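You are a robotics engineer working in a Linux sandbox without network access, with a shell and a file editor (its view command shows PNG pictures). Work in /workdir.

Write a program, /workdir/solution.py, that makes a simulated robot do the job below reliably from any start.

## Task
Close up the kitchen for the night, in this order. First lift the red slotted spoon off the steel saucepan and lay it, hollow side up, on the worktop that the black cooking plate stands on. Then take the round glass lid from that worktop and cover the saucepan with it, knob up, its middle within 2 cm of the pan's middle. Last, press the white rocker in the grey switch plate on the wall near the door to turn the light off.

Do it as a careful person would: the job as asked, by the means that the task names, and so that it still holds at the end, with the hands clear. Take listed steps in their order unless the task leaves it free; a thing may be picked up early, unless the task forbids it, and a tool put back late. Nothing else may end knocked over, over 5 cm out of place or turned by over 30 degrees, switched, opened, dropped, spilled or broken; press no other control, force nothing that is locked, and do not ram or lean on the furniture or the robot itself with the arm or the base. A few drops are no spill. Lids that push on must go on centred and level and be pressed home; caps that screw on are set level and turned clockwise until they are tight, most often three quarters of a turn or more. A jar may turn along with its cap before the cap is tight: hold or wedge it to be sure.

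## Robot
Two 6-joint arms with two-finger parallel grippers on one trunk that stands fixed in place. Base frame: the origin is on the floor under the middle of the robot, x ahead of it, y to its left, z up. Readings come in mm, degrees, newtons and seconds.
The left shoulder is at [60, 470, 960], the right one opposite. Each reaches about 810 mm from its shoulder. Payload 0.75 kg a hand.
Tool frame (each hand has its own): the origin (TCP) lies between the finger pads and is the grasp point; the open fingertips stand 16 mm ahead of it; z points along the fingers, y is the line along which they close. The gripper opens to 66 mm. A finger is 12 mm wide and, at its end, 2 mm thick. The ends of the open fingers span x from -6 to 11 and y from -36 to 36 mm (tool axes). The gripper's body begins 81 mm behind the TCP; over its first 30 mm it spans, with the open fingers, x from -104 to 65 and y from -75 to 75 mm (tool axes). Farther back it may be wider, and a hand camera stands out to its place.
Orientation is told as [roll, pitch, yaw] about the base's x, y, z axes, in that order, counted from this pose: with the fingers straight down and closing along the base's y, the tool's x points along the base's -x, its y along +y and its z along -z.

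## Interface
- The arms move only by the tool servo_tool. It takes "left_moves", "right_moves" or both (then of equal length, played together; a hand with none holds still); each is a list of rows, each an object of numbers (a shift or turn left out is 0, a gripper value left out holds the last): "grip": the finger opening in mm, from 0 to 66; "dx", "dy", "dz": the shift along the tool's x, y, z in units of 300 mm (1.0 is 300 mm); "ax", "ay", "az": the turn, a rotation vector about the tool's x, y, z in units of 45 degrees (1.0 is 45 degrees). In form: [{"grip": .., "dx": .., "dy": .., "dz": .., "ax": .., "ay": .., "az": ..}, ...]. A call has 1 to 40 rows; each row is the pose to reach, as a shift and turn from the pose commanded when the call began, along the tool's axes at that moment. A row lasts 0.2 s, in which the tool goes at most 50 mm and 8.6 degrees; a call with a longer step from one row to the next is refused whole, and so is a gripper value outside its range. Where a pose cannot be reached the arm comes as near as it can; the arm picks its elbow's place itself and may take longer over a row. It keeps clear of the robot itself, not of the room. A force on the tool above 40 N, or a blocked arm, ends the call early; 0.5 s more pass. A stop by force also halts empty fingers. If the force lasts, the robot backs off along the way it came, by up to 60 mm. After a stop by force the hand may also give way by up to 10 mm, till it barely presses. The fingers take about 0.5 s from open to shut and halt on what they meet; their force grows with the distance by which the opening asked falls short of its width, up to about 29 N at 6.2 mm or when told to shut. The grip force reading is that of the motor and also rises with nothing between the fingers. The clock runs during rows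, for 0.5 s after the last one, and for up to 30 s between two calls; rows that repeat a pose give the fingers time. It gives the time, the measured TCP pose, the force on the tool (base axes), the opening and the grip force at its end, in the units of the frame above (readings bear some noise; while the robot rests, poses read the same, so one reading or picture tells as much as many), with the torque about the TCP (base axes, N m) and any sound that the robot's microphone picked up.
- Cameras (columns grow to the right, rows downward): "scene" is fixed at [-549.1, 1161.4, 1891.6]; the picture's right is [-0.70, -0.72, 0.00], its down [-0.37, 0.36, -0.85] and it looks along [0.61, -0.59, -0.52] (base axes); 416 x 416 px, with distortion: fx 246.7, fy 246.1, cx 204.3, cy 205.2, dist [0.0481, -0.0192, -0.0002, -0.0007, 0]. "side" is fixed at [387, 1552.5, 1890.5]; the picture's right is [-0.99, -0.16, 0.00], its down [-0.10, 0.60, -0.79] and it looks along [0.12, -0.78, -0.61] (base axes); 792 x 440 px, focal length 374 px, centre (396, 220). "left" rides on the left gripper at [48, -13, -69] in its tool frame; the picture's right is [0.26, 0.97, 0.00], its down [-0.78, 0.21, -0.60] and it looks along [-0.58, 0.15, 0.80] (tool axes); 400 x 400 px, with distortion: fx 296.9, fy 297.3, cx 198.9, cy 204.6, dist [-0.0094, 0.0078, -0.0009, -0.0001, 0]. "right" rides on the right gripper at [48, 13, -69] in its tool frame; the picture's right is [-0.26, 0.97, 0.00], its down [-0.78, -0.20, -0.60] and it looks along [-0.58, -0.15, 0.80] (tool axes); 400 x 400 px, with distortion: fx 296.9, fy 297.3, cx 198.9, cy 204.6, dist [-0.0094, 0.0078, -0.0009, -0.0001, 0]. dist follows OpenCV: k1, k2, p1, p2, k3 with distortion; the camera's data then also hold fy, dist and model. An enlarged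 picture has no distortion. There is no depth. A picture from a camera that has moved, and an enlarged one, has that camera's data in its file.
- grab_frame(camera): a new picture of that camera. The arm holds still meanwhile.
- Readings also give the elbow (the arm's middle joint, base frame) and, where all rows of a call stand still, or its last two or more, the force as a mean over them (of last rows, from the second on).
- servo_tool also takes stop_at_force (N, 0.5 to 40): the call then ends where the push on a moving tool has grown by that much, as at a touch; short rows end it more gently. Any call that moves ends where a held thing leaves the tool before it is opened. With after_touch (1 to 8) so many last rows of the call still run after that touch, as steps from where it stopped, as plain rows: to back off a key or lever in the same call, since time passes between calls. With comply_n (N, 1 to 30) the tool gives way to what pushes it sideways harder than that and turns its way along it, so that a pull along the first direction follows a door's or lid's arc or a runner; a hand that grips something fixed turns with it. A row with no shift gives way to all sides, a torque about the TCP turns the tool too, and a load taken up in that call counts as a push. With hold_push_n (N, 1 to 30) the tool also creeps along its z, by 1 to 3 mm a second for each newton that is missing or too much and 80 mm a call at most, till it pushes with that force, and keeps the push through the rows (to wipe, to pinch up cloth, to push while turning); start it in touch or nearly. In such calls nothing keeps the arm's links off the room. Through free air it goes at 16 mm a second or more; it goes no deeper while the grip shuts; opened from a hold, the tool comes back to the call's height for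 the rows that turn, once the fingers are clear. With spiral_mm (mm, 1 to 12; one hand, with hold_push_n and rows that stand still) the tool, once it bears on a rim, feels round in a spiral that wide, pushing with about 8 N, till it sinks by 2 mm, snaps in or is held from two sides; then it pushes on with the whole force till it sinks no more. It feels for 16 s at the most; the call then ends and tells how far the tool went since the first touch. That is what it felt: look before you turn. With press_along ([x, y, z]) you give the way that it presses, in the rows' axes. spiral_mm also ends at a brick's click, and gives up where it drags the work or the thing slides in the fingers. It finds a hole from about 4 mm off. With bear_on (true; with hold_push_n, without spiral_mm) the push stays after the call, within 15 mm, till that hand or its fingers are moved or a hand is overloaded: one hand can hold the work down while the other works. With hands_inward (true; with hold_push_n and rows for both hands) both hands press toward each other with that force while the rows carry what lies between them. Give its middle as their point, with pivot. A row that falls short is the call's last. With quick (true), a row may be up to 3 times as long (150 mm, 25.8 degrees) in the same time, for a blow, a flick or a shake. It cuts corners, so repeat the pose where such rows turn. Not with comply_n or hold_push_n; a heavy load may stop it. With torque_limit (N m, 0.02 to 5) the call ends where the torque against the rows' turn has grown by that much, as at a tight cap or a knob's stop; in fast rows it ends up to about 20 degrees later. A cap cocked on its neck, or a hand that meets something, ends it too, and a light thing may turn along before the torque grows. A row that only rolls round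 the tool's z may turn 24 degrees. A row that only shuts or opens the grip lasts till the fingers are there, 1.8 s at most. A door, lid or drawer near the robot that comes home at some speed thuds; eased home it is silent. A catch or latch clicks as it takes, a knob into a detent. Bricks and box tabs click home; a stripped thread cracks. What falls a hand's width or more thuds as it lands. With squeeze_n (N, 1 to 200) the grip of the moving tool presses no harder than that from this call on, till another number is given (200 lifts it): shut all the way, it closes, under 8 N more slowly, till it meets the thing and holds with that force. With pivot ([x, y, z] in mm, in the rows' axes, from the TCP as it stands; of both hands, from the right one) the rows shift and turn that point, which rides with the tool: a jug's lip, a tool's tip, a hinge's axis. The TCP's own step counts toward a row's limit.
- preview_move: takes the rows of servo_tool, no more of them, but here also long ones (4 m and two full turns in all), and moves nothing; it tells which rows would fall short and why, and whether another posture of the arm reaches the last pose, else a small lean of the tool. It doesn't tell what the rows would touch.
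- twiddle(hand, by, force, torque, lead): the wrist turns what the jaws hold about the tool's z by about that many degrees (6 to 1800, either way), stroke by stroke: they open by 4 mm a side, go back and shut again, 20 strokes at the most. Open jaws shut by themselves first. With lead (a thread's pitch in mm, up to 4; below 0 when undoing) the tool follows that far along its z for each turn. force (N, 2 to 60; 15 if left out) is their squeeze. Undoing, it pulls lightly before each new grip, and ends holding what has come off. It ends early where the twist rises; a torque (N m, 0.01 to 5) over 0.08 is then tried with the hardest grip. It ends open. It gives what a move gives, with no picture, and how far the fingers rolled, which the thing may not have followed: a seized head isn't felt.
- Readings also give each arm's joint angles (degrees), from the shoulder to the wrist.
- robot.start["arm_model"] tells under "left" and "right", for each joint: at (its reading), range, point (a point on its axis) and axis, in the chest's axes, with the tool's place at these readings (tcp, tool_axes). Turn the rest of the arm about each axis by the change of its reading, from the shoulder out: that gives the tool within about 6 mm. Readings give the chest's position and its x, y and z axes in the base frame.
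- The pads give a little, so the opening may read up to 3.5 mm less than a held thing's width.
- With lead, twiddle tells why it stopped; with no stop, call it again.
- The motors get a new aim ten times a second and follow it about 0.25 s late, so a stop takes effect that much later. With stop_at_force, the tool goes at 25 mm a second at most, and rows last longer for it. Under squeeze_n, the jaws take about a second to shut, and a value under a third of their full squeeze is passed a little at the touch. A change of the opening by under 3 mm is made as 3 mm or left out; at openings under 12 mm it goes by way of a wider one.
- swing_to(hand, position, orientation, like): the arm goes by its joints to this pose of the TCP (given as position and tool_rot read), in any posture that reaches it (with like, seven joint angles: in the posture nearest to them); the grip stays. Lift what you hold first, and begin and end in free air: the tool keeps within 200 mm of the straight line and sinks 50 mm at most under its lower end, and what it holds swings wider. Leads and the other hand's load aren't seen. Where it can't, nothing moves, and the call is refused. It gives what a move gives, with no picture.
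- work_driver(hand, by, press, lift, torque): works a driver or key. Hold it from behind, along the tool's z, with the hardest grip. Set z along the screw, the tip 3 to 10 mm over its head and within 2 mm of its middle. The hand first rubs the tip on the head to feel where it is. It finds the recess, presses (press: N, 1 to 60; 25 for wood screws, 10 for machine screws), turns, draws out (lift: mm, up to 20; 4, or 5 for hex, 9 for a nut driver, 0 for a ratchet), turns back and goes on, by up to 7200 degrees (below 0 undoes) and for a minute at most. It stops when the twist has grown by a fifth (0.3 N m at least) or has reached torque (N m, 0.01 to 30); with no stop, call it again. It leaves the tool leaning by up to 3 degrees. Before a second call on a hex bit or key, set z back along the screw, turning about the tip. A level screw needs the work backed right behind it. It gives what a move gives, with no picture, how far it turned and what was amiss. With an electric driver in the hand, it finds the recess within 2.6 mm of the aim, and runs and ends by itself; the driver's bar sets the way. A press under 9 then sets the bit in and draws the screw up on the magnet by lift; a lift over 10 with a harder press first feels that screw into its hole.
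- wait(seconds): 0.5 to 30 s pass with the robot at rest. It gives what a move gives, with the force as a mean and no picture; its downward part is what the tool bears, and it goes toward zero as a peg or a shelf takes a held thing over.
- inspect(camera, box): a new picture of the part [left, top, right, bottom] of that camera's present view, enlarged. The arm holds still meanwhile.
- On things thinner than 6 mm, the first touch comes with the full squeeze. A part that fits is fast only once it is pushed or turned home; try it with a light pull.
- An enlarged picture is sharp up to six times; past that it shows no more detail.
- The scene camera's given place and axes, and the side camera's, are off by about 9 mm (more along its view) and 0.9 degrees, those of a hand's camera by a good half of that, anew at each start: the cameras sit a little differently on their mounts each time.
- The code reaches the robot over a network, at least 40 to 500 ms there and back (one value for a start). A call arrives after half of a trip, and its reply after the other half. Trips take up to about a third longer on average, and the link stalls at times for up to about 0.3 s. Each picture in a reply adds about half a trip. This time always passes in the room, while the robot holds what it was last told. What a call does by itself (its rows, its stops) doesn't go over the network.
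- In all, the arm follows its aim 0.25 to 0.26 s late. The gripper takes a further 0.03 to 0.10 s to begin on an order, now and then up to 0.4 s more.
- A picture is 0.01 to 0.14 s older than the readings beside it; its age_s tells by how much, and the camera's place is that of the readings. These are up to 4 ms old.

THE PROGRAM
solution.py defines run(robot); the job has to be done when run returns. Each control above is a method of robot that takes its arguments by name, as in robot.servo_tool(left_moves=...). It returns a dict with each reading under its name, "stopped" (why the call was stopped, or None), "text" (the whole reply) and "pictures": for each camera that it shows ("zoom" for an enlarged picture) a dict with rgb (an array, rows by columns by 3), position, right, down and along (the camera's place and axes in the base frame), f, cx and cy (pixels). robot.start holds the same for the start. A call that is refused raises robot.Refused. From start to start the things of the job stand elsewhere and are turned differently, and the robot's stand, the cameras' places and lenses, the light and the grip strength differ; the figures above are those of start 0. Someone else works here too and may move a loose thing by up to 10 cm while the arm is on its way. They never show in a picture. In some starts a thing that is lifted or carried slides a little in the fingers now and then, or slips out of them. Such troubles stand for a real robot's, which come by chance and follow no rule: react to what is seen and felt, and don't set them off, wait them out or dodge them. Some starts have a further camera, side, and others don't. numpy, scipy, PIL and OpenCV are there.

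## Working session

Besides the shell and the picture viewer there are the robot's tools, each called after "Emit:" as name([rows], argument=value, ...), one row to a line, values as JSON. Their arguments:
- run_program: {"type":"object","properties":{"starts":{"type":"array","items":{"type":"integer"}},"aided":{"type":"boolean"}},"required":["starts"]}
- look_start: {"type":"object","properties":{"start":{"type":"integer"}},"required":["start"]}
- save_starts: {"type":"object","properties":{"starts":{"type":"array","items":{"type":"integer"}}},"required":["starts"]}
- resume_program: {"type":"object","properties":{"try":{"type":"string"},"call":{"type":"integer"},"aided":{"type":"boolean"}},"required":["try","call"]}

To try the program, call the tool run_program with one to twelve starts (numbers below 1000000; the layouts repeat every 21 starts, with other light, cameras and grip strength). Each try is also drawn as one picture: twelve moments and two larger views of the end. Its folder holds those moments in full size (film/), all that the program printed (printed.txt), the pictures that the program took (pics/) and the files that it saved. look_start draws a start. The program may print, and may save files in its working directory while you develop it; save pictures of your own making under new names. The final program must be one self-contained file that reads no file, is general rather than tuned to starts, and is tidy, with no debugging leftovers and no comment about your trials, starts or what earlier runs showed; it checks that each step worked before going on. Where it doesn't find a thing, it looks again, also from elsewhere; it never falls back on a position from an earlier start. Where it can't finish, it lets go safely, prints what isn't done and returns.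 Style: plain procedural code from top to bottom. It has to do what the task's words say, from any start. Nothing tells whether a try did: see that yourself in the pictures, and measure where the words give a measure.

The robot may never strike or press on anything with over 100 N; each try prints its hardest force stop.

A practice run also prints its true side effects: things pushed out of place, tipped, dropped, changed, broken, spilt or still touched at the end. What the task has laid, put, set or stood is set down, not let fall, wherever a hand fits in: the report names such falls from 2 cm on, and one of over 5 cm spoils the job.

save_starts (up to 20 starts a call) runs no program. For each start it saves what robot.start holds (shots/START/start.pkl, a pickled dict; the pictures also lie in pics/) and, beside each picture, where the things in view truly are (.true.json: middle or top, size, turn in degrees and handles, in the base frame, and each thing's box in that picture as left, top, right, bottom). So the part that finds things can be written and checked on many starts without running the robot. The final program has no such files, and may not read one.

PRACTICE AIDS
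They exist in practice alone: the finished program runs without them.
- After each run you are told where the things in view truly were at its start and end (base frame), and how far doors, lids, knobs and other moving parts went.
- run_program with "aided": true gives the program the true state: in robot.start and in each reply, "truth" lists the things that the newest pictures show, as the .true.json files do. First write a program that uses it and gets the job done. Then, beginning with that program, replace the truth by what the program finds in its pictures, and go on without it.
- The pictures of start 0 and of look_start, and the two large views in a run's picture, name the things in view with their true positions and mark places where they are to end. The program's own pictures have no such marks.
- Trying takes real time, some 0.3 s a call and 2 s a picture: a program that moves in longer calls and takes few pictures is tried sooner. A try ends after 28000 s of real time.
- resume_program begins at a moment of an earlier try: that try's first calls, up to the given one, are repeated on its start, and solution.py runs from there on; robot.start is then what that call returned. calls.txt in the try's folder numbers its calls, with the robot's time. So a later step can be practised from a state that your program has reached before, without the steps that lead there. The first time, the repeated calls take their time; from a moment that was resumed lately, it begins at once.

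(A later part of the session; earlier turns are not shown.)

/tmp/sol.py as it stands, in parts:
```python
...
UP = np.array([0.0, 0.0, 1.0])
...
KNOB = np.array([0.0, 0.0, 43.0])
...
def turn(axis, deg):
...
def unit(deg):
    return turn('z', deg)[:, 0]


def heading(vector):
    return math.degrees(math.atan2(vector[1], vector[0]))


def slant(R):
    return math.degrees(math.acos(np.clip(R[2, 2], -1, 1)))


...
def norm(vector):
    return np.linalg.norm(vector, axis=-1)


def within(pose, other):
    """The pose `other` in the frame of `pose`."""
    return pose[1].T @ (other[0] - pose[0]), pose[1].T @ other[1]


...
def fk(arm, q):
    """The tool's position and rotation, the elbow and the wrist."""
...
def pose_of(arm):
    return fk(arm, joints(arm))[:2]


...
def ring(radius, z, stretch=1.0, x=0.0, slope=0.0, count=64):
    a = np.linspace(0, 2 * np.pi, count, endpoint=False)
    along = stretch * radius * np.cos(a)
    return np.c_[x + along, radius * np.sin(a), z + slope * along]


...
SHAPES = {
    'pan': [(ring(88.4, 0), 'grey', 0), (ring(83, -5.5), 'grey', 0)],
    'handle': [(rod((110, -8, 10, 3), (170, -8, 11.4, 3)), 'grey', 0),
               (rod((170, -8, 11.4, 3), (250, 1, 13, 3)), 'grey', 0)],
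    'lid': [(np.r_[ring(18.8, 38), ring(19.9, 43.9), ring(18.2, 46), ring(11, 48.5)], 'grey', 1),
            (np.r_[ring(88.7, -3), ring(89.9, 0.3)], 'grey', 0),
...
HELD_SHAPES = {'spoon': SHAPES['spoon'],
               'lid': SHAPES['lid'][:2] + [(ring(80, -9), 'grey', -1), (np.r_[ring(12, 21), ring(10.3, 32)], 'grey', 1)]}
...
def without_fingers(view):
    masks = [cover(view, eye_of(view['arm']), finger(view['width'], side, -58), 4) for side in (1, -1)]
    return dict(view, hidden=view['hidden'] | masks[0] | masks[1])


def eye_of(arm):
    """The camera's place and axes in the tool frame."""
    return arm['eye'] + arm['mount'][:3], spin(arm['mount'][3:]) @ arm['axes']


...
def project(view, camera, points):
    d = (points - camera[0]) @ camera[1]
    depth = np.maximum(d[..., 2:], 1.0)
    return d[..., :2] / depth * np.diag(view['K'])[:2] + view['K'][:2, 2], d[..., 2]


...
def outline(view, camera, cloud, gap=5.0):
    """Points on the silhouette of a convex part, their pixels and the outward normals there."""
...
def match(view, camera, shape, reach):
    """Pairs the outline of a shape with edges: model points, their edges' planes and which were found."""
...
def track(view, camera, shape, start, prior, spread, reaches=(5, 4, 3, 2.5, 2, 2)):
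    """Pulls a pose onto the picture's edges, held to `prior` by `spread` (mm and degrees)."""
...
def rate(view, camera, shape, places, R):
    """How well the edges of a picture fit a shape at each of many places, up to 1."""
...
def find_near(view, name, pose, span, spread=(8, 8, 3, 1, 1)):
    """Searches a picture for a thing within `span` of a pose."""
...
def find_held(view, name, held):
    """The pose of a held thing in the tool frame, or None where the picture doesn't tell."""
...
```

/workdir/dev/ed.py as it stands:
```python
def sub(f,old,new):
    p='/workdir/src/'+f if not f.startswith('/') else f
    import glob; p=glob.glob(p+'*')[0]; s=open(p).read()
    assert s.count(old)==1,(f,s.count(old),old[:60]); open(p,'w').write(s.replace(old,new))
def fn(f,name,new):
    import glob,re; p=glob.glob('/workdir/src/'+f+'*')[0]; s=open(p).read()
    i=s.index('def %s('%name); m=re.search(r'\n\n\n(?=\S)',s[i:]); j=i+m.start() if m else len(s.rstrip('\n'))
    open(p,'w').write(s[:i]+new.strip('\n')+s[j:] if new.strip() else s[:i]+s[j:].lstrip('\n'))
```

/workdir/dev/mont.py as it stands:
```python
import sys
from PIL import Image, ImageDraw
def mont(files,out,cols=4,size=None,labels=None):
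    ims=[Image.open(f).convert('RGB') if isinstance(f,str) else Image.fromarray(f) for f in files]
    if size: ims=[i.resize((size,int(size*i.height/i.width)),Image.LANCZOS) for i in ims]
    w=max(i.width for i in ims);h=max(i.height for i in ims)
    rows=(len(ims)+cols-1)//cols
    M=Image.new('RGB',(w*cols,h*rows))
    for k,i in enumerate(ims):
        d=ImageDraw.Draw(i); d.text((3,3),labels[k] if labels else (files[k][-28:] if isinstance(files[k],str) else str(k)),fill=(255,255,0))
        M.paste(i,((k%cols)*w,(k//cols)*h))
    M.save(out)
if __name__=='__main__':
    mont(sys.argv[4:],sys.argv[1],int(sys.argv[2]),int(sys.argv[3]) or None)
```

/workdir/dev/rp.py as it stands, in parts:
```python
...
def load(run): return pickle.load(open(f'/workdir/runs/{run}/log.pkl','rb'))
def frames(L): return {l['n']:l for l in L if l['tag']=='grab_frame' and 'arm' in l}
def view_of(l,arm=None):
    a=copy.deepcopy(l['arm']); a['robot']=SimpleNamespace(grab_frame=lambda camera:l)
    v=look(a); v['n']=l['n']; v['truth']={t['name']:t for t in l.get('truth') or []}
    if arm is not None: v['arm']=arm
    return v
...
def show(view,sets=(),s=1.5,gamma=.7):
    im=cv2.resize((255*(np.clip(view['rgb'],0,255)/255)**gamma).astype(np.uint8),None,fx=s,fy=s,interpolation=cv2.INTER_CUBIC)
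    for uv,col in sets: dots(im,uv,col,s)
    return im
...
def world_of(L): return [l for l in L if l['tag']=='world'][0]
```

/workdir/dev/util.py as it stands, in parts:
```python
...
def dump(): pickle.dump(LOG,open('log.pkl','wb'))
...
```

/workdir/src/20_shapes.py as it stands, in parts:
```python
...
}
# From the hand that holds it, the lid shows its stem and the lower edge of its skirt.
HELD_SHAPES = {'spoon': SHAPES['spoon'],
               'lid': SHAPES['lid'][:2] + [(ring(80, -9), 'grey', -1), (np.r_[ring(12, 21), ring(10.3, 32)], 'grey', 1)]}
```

View /workdir/runs/019_start0/film.png

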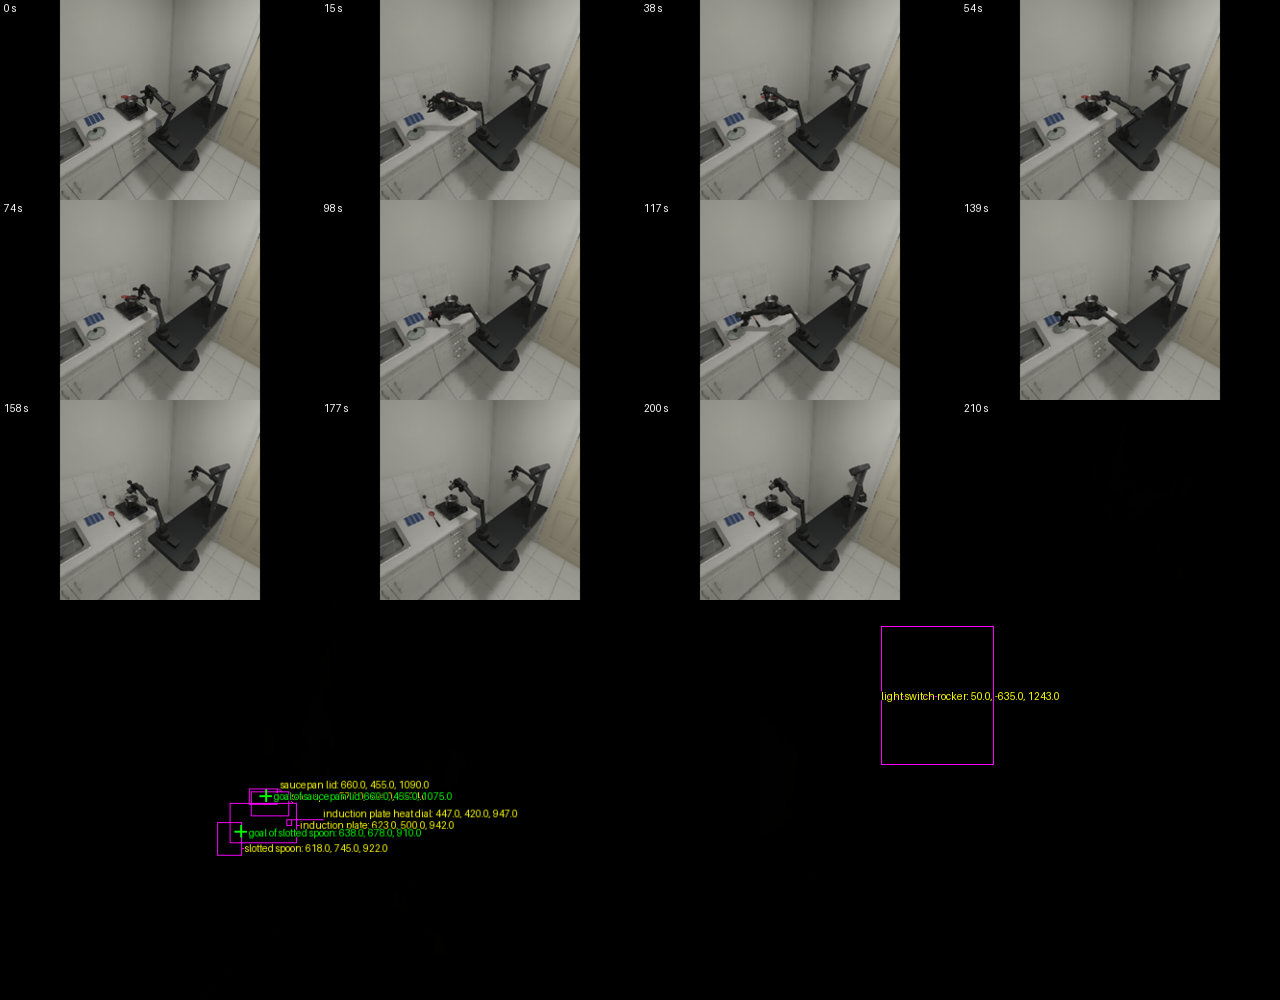

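```bash
cd /workdir; cat > /tmp/v.py <<'E'
exec(open('/workdir/dev/rp.py').read())
import matplotlib
E
cat > /tmp/v.py <<'E'
exec(open('/workdir/dev/rp.py').read())
for run in sorted(glob.glob('/workdir/runs/01[239]_*')):
    L=load(run.split('/')[-1]); rows=[]
    w=[l for l in L if l['tag']=='world']
    if not w: continue
    arm=w[0]['arm']
    for l in L:
        if l['tag']=='servo_tool' and 'left_moves' in l['kw']:
            q=np.array(l['left_joint angles']); F=np.array(l['left_ft_force']); T=np.array(l['left_ft_torque'])
            p,R,e,wr=fk(arm,q); ax=np.cross(UP,unit(arm['sign']*q[0]))
            t=[(np.cross(p-c,F)/1000+T)@ax for c in (arm['shoulder'],e,wr)]
            rows.append([q[3],norm(F),*t])
    r=np.array(rows)
    print(run[-11:],' '.join('%d:%s'%(a,'%2.0f'%r[m,1].max() if (m:=(r[:,0]>=a)&(r[:,0]<a+10)).any() else '--') for a in range(20,100,10)),'| t1',np.percentile(r[:,2],[3,97]),'t3',np.percentile(r[:,3],[3,97]),'t5',np.percentile(r[:,4],[3,97]))
print(arm['upper'],arm['fore'],arm['hand'],arm['lean'],arm['bend'])
E
python3 /tmp/v.py
```

```text
/012_start0 20:36 30:34 40:35 50:33 60:27 70:20 80:18 90:15 | t1 [-3.5  6.6] t3 [-6.8  7.9] t5 [-6.   6.3]
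/012_start1 20:39 30:40 40:23 50:29 60:25 70:23 80:19 90: 2 | t1 [-3.7  5.7] t3 [-6.6  7.4] t5 [-7.   5.8]
013_start19 20:-- 30: 9 40:29 50:28 60:20 70:16 80:14 90: 3 | t1 [-3.4  4.4] t3 [-6.9  7.2] t5 [-5.   5.1]
/013_start2 20:32 30:36 40:35 50:31 60:22 70:12 80:19 90: 2 | t1 [-3.5  4.3] t3 [-7.1  6.9] t5 [-5.7  5.4]
/013_start3 20:30 30:30 40:31 50:23 60:18 70:12 80:17 90: 2 | t1 [-4.1  4. ] t3 [-7.1  5.9] t5 [-5.   5.1]
/019_start0 20:-- 30:38 40:37 50:31 60:25 70:17 80:17 90: 2 | t1 [-2.7  6.3] t3 [-6.9  8.7] t5 [-6.4  6.6]
/019_start1 20:29 30:39 40:32 50:31 60:26 70:22 80:-- 90: 2 | t1 [-3.9  6.8] t3 [-7.3  8.8] t5 [-5.9  7.3]
/019_start2 20:36 30:38 40:38 50:27 60:25 70:12 80:19 90: 2 | t1 [-3.2  6.3] t3 [-7.2  8.6] t5 [-6.6  6.6]
/019_start3 20:-- 30:36 40:32 50:31 60:18 70:22 80:12 90:16 | t1 [-2.8  5.4] t3 [-6.1  7.9] t5 [-6.3  5.8]
/019_start4 20:30 30:37 40:37 50:28 60:23 70:22 80:21 90:14 | t1 [-2.8  5.5] t3 [-7.   8.5] t5 [-5.1  6.3]
/019_start5 20:28 30:36 40:32 50:31 60:20 70:17 80:19 90:14 | t1 [-2.5  5.4] t3 [-6.4  6. ] t5 [-5.8  4.9]
305.86707897385753 299.91123686851085 199.70603395991822 11.232951356988561 -90.00703144178827
```

```bash
cd /workdir; cat > /tmp/v.py <<'E'
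exec(open('/workdir/dev/rp.py').read())
ims=[]
for run,ns in (('019_start3',(53,55,60)),('019_start1',(54,57,60))):
    L=load(run); F=frames(L)
    for n in ns:
        v=view_of(F[n]); a=v['arm']; held=a['load'][1]; r=find_held(v,'lid',held)
        c=within(r,eye_of(a))
        ims.append(show(v,[(outline(v,c,C,7)[1],col) for (C,_,_),col in zip(HELD_SHAPES['lid'],(G,Rd,B,Y))],s=1.3))
        print(n,r[0]+r[1]@KNOB, held[0]+held[1]@KNOB)
mont(ims,'/tmp/m.png',3)
E
python3 /tmp/v.py
```

```text
53 [-3.1  0.4  1.7] [-1.9  1.1 -0.9]
55 [-1.5 -0.4 -0.5] [-3.1  0.4  1.7]
60 [-6.8  1.8  9.7] [-1.5 -0.4 -0.5]
54 [-1.3 -1.   1.2] [-2.  -0.7  1.9]
57 [ 2.3  0.5 -0.8] [-1.3 -1.   1.2]
60 [ 3.6 -0.8 -3.1] [ 2.3  0.5 -0.8]
```

View /tmp/m.png

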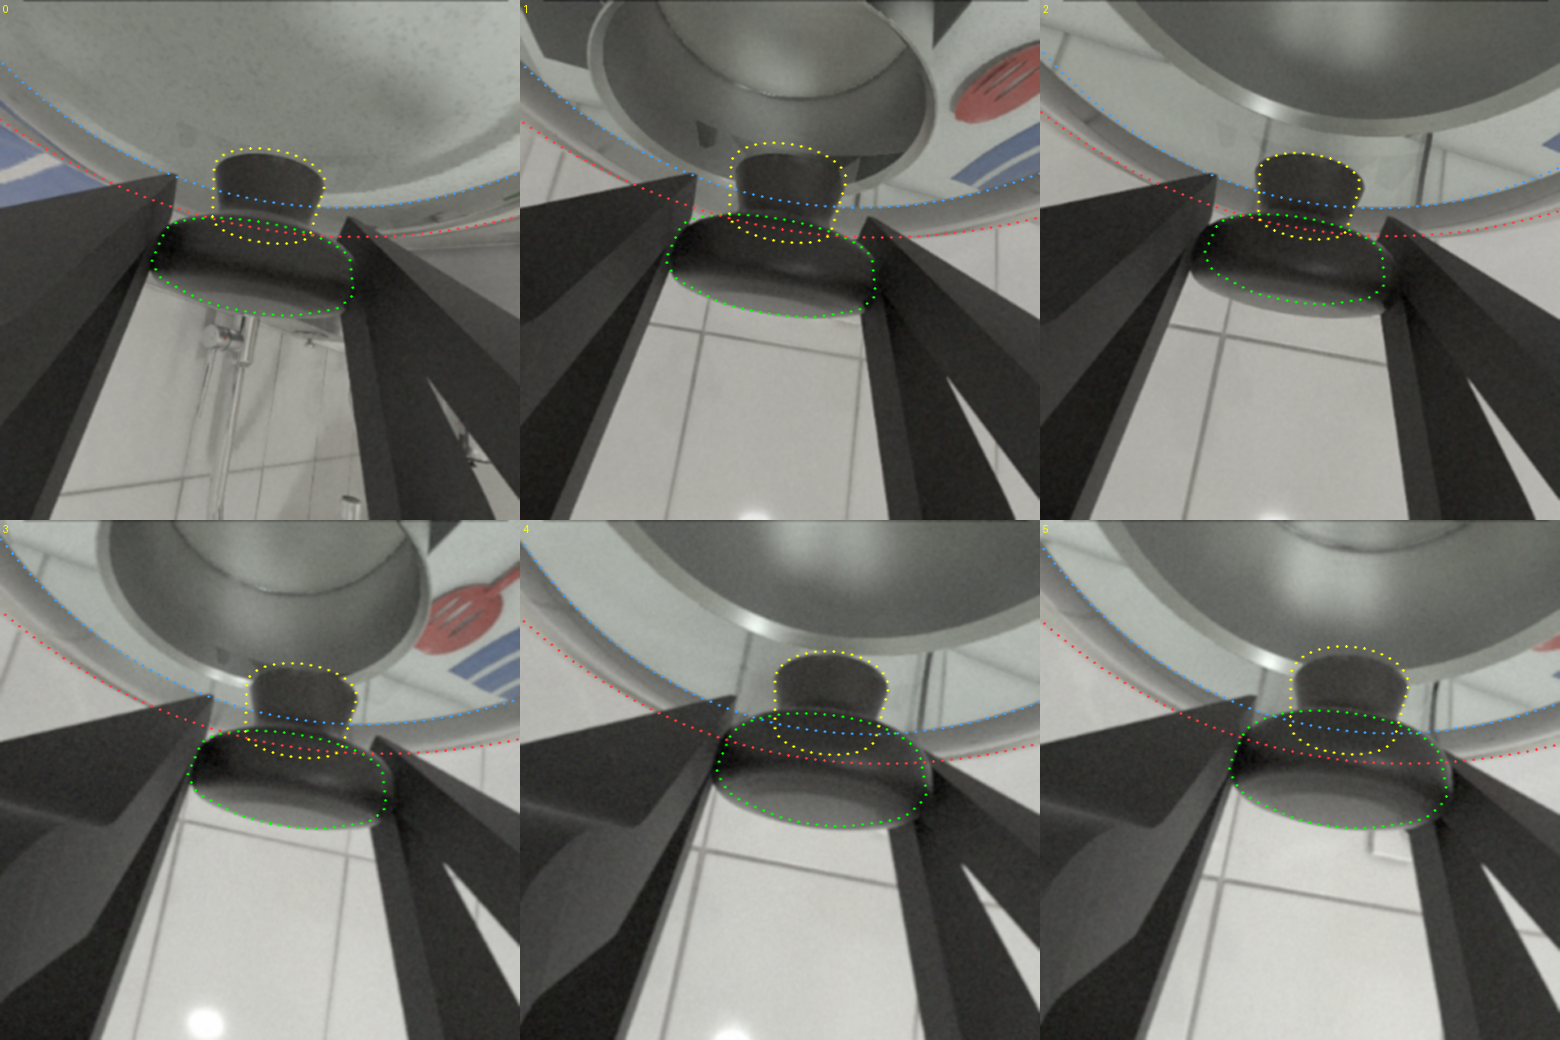

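```bash
cd /workdir; cat > /tmp/held.py <<'E'
exec(open('/workdir/dev/rp.py').read())
import re
def held_cases(runs):
    out=[]
    for run in runs:
        L=load(run); F=frames(L); says=[l['text'] for l in L if l['tag']=='say']
        w=world_of(L)['world']; T={}
        for l in L:
            if l['tag']=='world': break
            for t in l.get('truth') or []: T[t['name']]=t
        pan0=np.array(T['saucepan']['centre'])-83*unit(T['saucepan']['yaw'])+[0,0,40]; lid0=np.array(T['saucepan lid']['centre'])-[0,0,20]
        rot=turn('z',heading(w['lid'][0]-w['pan'][0])-heading(lid0-pan0))
        pan=None
        for s in says:
            m=re.match(r'near (\d+) pan 12 sc(\S+) .*? p\[(.*?)\]',s)
            if m and float(m[2])>.4: pan=np.array(m[3].split(),float); pn=int(m[1]); break
        if pan is None: continue
        for s in says:
            m=re.match(r'held (\d+) lid',s)
            if m and int(m[1])>=pn-1:
                v=view_of(F[int(m[1])]); t=v['truth']
                if 'saucepan lid' not in t: continue
                P=t.get('saucepan',T['saucepan'])
                tp=np.array(P['centre'])-83*unit(P['yaw'])+[0,0,40]
                lid=pan+rot@(np.array(t['saucepan lid']['centre'])-tp)
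                H=pose_of(v['arm']); out.append((run,v,H[1].T@(lid-H[0]),t['saucepan lid']['tilt']))
    return out
if __name__=='__main__':
    C=held_cases([r.split('/')[-1] for r in sorted(glob.glob('/workdir/runs/01[39]_*')+glob.glob('/workdir/runs/012_*'))])
    pickle.dump([(r,{k:(x if k!='arm' else {a:b for a,b in x.items() if a!='robot'}) for k,x in v.items()},c,t) for r,v,c,t in C],open('/tmp/held.pkl','wb'))
    for run,v,c,tilt in C:
        a=v['arm']; r=find_held(v,'lid',a['load'][1])
        if r is None: print(run,v['n'],None); continue
        H=pose_of(a); e=H[1]@(r[0]+r[1]@[0,0,20]-c); rad=unit(heading(H[1][:,2]))
        print(run,v['n'],'w',v['width'],'radial %.1f side %.1f up %.1f'%(e@rad,e@np.cross(UP,rad),e[2]),'tilt %.1f'%slant(H[1]@r[1]),tilt,'true knob',c+r[1]@[0,0,23])
E
python3 /tmp/held.py
```

```text
012_start0 59 w 36.0 radial 2.5 side -3.8 up -3.9 tilt 14.9 15 true knob [ 7.4  4.6 -7. ]
012_start0 64 w 36.0 radial -1.3 side -3.4 up -4.7 tilt 15.2 15 true knob [ 6.6  2.2 -7.4]
012_start0 66 w 36.0 radial 5.5 side -0.2 up -5.3 tilt 14.7 14 true knob [ 7.9  1.7 -7.4]
012_start0 86 w 39.0 radial -2.2 side -2.6 up -1.1 tilt 6.7 6 true knob [-0.6  1.7  0.7]
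012_start0 88 w 39.0 radial 7.8 side -0.6 up -7.3 tilt 10.7 11 true knob [-0.6  2.2  1.3]
012_start0 91 w 39.0 radial -2.9 side -2.1 up -1.7 tilt 11.2 11 true knob [-1.2  2.1 -0.2]
012_start0 93 w 39.0 radial -1.0 side -2.4 up -1.6 tilt 11.1 11 true knob [-0.4  2.2 -0. ]
012_start1 67 w 37.0 radial 1.0 side -1.2 up -2.3 tilt 2.2 2 true knob [ 0.5  1.2 -3.2]
012_start1 71 w 36.8 radial 1.2 side -0.4 up -0.0 tilt 1.8 2 true knob [ 3.3  0.6 -2.2]
012_start1 74 w 36.8 radial 1.0 side -0.7 up -1.2 tilt 0.7 1 true knob [ 2.5  0.7 -3.1]
019_start0 63 w 39.0 radial 2.2 side -0.9 up -3.7 tilt 2.4 3 true knob [-1.4  1.4 -0.2]
019_start0 68 w 39.0 radial 2.8 side -0.7 up -2.2 tilt 1.5 2 true knob [-1.6  1.7  1.3]
019_start0 72 w 37.5 radial 3.2 side -0.5 up -2.2 tilt 3.8 5 true knob [ 0.1  1.2 -2.4]
019_start1 54 w 38.0 radial -1.9 side -1.2 up -2.2 tilt 0.3 1 true knob [-4.2  0.3  0.7]
019_start1 57 w 36.8 radial 0.4 side -0.6 up -3.1 tilt 4.4 5 true knob [ 0.6  1.1 -3.5]
019_start1 60 w 36.8 radial -2.4 side -1.0 up -2.2 tilt 1.1 0 true knob [ 0.4  0.2 -3.6]
019_start2 50 w 37.1 radial -1.8 side -1.5 up -0.6 tilt 1.7 1 true knob [-0.3  0.9 -2.4]
019_start2 53 w 37.1 radial -2.4 side -1.9 up -1.6 tilt 0.6 2 true knob [-1.3  1.6 -2.8]
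019_start2 55 w 37.1 radial -1.3 side -2.2 up -0.9 tilt 0.4 2 true knob [-0.5  1.5 -2.1]
019_start3 55 w 38.2 radial -1.3 side 1.6 up -1.2 tilt 1.1 1 true knob [-3.3 -2.  -0.6]
019_start3 60 w 38.2 radial 10.3 side 1.9 up -6.5 tilt 0.5 1 true knob [-3.  -0.1 -1.9]
019_start3 64 w 38.2 radial 8.7 side 1.8 up -5.7 tilt 0.9 1 true knob [-3.4 -0.2 -1.3]
019_start4 67 w 37.7 radial 2.0 side -2.2 up -1.0 tilt 3.4 4 true knob [-0.9  3.1  2.2]
019_start4 70 w 37.7 radial 0.9 side -1.3 up -1.0 tilt 3.7 4 true knob [-1.7  2.1  2.5]
019_start4 75 w 37.7 radial -0.1 side -1.1 up 1.5 tilt 2.1 3 true knob [-0.5  1.4  3.5]
019_start4 79 w 37.7 radial 0.3 side -1.3 up 0.0 tilt 0.8 1 true knob [-1.3  2.2  3.1]
019_start5 56 w 38.3 radial 1.8 side 0.9 up -3.1 tilt 1.2 2 true knob [-1.7 -0.7 -0.7]
019_start5 61 w 38.3 radial -3.2 side 0.4 up -0.8 tilt 0.9 1 true knob [-2.4 -0.1 -0.9]
019_start5 63 w 38.3 radial -3.4 side 0.4 up -1.2 tilt 0.2 2 true knob [-3.  -0.1 -0.5]
```

```bash
cd /workdir; cat > /tmp/v.py <<'E'
exec(open('/workdir/dev/rp.py').read())
C=pickle.load(open('/tmp/held.pkl','rb'))
ims=[]
for i in (0,9,13,17,20,24,26,28):
    run,v,c,tilt=C[i]; a=v['arm']; r=find_held(v,'lid',a['load'][1])
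    cam=within(r,eye_of(a)); uv=project(v,cam,np.array([[0,0,34.]]))[0][0].astype(int)
    im=show(v,[(outline(v,cam,S,9)[1],col) for (S,_,_),col in zip(HELD_SHAPES['lid'],(G,Rd,B,Y))],s=2,gamma=.5)
    ims.append(im[2*uv[1]-160:2*uv[1]+160,2*uv[0]-200:2*uv[0]+200].copy())
mont(ims,'/tmp/m.png',4)
E
python3 /tmp/v.py
```

```text
(no output)
```

View /tmp/m.png

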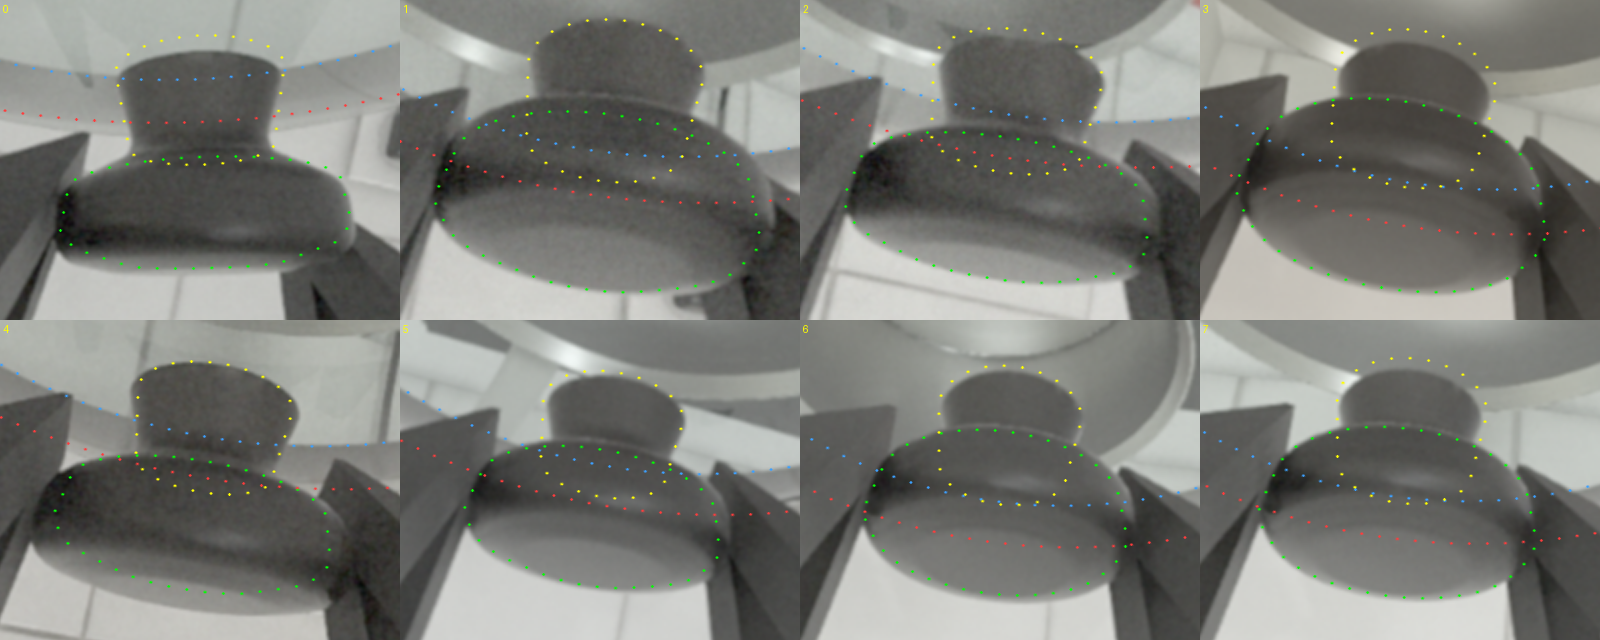

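```bash
cd /workdir; cat > /tmp/v.py <<'E'
exec(open('/workdir/dev/rp.py').read())
C=pickle.load(open('/tmp/held.pkl','rb'))
def shape(x):
    return [(np.r_[ring(x[0],x[1]),ring(x[2],x[3]),ring(x[4],x[5]),ring(11,x[6])],'grey',1),SHAPES['lid'][1],(ring(x[10],-9),'grey',-1),(np.r_[ring(x[7],x[8]),ring(x[9],32)],'grey',1)]
def errs(v,c,r):
    H=pose_of(v['arm']); e=H[1]@(r[0]+r[1]@[0,0,20]-c); rad=unit(heading(H[1][:,2])); return [e@rad,e@np.cross(UP,rad),e[2]]
x=np.array([18.6,37.3,20,43,18.4,46.2,48.7,11.6,23,10.2,80])
HELD_SHAPES['lid']=shape(x)
V=[without_fingers(v) for _,v,_,_ in C]
P=[find_held(v,'lid',v['arm']['load'][1]) or v['arm']['load'][1] for _,v,_,_ in C]
def total(x,upd=False):
    S=shape(x); s=[]
    for i,v in enumerate(V):
        cam=eye_of(v['arm']); f=track(v,cam,S,P[i],P[i],[4,4,4,4,4,.01],(2.5,2,2))
        s.append(rate(v,cam,S,f['pose'][0][None],f['pose'][1])[0]+f['count']/300)
        if upd: P[i]=f['pose']
    return np.mean(s)
for step in (0.8,0.5,0.3):
    b=total(x,True)
    for k in (0,1,3,4,5,6,7,8,9,10):
        for d in (step,-step):
            y=x.copy(); y[k]+=d; t=total(y)
            if t>b: b,x=t,y; break
    print(step,round(b,3),x)
HELD_SHAPES['lid']=shape(x)
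E=np.array([errs(v,c,find_held(v,'lid',v['arm']['load'][1])) for _,v,c,_ in C])
print(E.T, E.mean(0),E.std(0))
E
time python3 /tmp/v.py
```

```text
0.8 1.249 [17.8 37.3 20.  42.2 19.2 46.2 48.7 11.6 22.2  9.4 79.2]
0.5 1.259 [17.8 37.3 20.  41.7 19.7 46.2 48.7 11.6 22.2  8.9 79.2]
0.3 1.27 [17.8 37.6 20.  42.  19.7 46.2 48.7 11.3 22.5  8.6 79.2]
[[ 0.8  1.1  0.  -2.2 -1.7 -2.  -1.4 -1.3 -1.8 -1.9  0.1 -0.9 -0.5 -3.6 -2.9 -3.1  0.3 -0.8 -0.3 -1.3 -0.1 -0.8 -2.3 -2.9 -2.9 -3.3 -1.1 -1.  -1.4]
 [-4.2 -2.  -1.4 -1.9 -3.2 -2.6 -2.6 -1.6 -1.  -1.2 -1.4 -1.6 -1.3 -1.  -1.6 -0.8 -1.1 -1.7 -1.7  2.1  0.3  0.4 -2.4 -1.3 -1.  -1.6  0.9  0.5  0.6]
 [-3.5 -4.7 -3.  -1.3 -0.9 -2.2 -1.6 -1.5  0.3 -0.8 -3.  -1.8 -1.8 -2.  -2.  -2.  -2.1 -2.8 -1.8 -1.2 -2.1 -1.9  0.5  0.3  2.3  1.3 -1.8 -2.4 -2.6]] [-1.4 -1.2 -1.6] [1.2 1.3 1.4]
real	2m15.529s
user	2m15.013s
sys	0m0.105s
```

```bash
cd /workdir; cat > /tmp/e.py <<'E'
exec(open('/workdir/dev/ed.py').read())
sub('20',"""# From the hand that holds it, the lid shows its stem and the lower edge of its skirt.
HELD_SHAPES = {'spoon': SHAPES['spoon'],
               'lid': SHAPES['lid'][:2] + [(ring(80, -9), 'grey', -1), (np.r_[ring(12, 21), ring(10.3, 32)], 'grey', 1)]}
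""","""# From the hand that holds it, the lid shows its knob from the side, its stem and the lower edge of its skirt.
HELD_SHAPES = {'spoon': SHAPES['spoon'],
               'lid': [(np.r_[ring(18.1, 37.5), ring(20.3, 42), ring(20, 46.2), ring(11, 48.8)], 'grey', 1),
                       (np.r_[ring(11.5, 22.2), ring(8.8, 32)], 'grey', 1), SHAPES['lid'][1], (ring(79.2, -9), 'grey', -1)]}
""")
E
python3 /tmp/e.py; cat > /tmp/v.py <<'E'
exec(open('/workdir/dev/rp.py').read())
C=pickle.load(open('/tmp/held.pkl','rb'))
import re
for run,v,c,t in C:
    says=[l['text'] for l in load(run) if l['tag']=='say']
    for s in says:
        m=re.match(r'near (\d+) pan 12 sc(\S+) .*? p\[(.*?)\]',s)
        if m and float(m[2])>.4: pan=np.array(m[3].split(),float); break
    a=v['arm']; a['load']='lid',find_held(v,'lid',a['load'][1])
    f=find_near(v,'pan',(pan,np.eye(3)),12); H=pose_of(a)
    g=find_near(v,'pan',(pan+[25,20,0],np.eye(3)),12)
    print(run,v['n'],(H[0]+H[1]@a['load'][1][0]-pan),'sc%.2f'%f['score'],f['count'],f['pose'][0]-pan,'| wrong %.2f'%g['score'],g['count'],g['pose'][0]-pan)
E
python3 /tmp/v.py
```

```text
012_start0 59 [-109.6   -6.    81.1] sc0.77 109 [-3.4 -1.6  1.3] | wrong 0.39 35 [15.9 14.7 -6.1]
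012_start0 64 [ 7.1 -7.1 46. ] sc0.78 67 [-4.8 -2.5  3.5] | wrong 0.32 43 [18.   6.7 -0. ]
012_start0 66 [-2.2 -7.4 48.8] sc0.81 116 [ 0.8 -0.8  1. ] | wrong 0.27 18 [10.6 21.4 -2.6]
012_start0 86 [-6.5 -9.7 43.5] sc0.74 127 [ 0.4 -0.8  1.5] | wrong 0.41 41 [10.4 10.5 -0.2]
012_start0 88 [-121.3   -5.1   74. ] sc0.52 113 [-0.5 -0.7  0.8] | wrong 0.09 26 [11.2 13.  -7.1]
012_start0 91 [-29.3  -4.3  48.8] sc0.72 124 [ 0.4 -0.7  1.3] | wrong 0.33 32 [ 9.  13.6 -2.2]
012_start0 93 [-27.7  -5.2  49.9] sc0.72 116 [ 0.5 -0.4  1.4] | wrong 0.70 110 [ 0.9 -0.1  1.2]
012_start1 67 [-115.1   -7.7   74.3] sc0.58 100 [ 0.2 -0.  -0.1] | wrong 0.40 68 [ 9.3  6.9 -4.8]
012_start1 71 [-9.9  2.3 46.1] sc0.74 112 [1.1 0.1 1.1] | wrong 0.28 34 [11.5 14.7 -3.4]
012_start1 74 [-19.1  -0.1  45.8] sc0.74 113 [0.7 0.4 0.7] | wrong 0.55 66 [-2.8  3.1  7.6]
019_start0 63 [-125.5    2.2   75.9] sc0.74 142 [-0.2 -0.2 -0.1] | wrong 0.27 52 [ 8.4 11.  -4.1]
019_start0 68 [ 1.2  9.2 49. ] sc0.79 155 [1.5 0.2 1.3] | wrong 0.30 43 [12.8 15.3 -4.4]
019_start0 72 [-3.9 -0.4 53. ] sc0.84 146 [2.4 0.4 1. ] | wrong 0.30 53 [16.9  7.2  0.6]
019_start1 54 [-116.   -10.2   80.8] sc0.67 107 [ 0.1  0.1 -0. ] | wrong 0.48 69 [ 8.1  5.1 -3.4]
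019_start1 57 [-1.9 -1.  47.8] sc0.75 110 [-1.1 -0.5  1. ] | wrong 0.17 35 [12.6 10.4 -1.1]
019_start1 60 [-14.1  -2.2  47.7] sc0.69 112 [ 0.7 -0.   0. ] | wrong 0.22 35 [9.3 7.8 1.2]
019_start2 50 [-115.9    9.1   77.5] sc0.59 136 [-0.4 -0.6 -0. ] | wrong 0.08 10 [16.7 11.4 -0.8]
019_start2 53 [ 4.8  0.5 45.8] sc0.75 140 [-0.3 -0.5  0.9] | wrong 0.26 48 [10.  10.6 -1.5]
019_start2 55 [ 4.5  0.5 45.6] sc0.76 139 [-1.6 -0.9  0.8] | wrong 0.28 50 [10.  10.2 -2.2]
019_start3 55 [-111.9   -1.1   66.6] sc0.66 114 [0.1 0.1 0. ] | wrong 0.17 36 [ 9.9 11.1  0.3]
019_start3 60 [ 0.9 -1.3 50.7] sc0.80 135 [0.6 0.5 1.3] | wrong 0.27 50 [12.8  9.4  0.3]
019_start3 64 [-4.7 -3.  53.9] sc0.81 137 [-0.   0.2  1.5] | wrong 0.30 49 [16.2  9.6 -0.8]
019_start4 67 [-268.8    7.2  168.3] sc0.57 73 [ 0.2 -0.2 -0.2] | wrong 0.24 42 [11.8  5.9 -3.4]
019_start4 70 [-119.4    7.3   92.1] sc0.64 116 [-2.7 -0.7  3.1] | wrong 0.27 42 [10.7 13.  -3.8]
019_start4 75 [-1.9 -5.9 51.1] sc0.80 125 [-0.9 -1.   4.1] | wrong 0.42 52 [10.4 10.8  2. ]
019_start4 79 [-3.8  0.2 52.1] sc0.81 137 [-2.9 -1.3  5.1] | wrong 0.42 43 [13.2 13.6 -1.3]
019_start5 56 [-112.7   21.2   79.6] sc0.59 110 [ 1.1  0.4 -0.1] | wrong 0.08 29 [14.1 11.2 -5.2]
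019_start5 61 [-1.6  1.2 49.2] sc0.72 123 [0.3 0.8 0.4] | wrong 0.28 41 [12.5 10.2 -3. ]
019_start5 63 [ 3.2  0.6 46.2] sc0.74 121 [0.3 0.5 0.3] | wrong 0.33 39 [12.8  9.9 -3.1]
```

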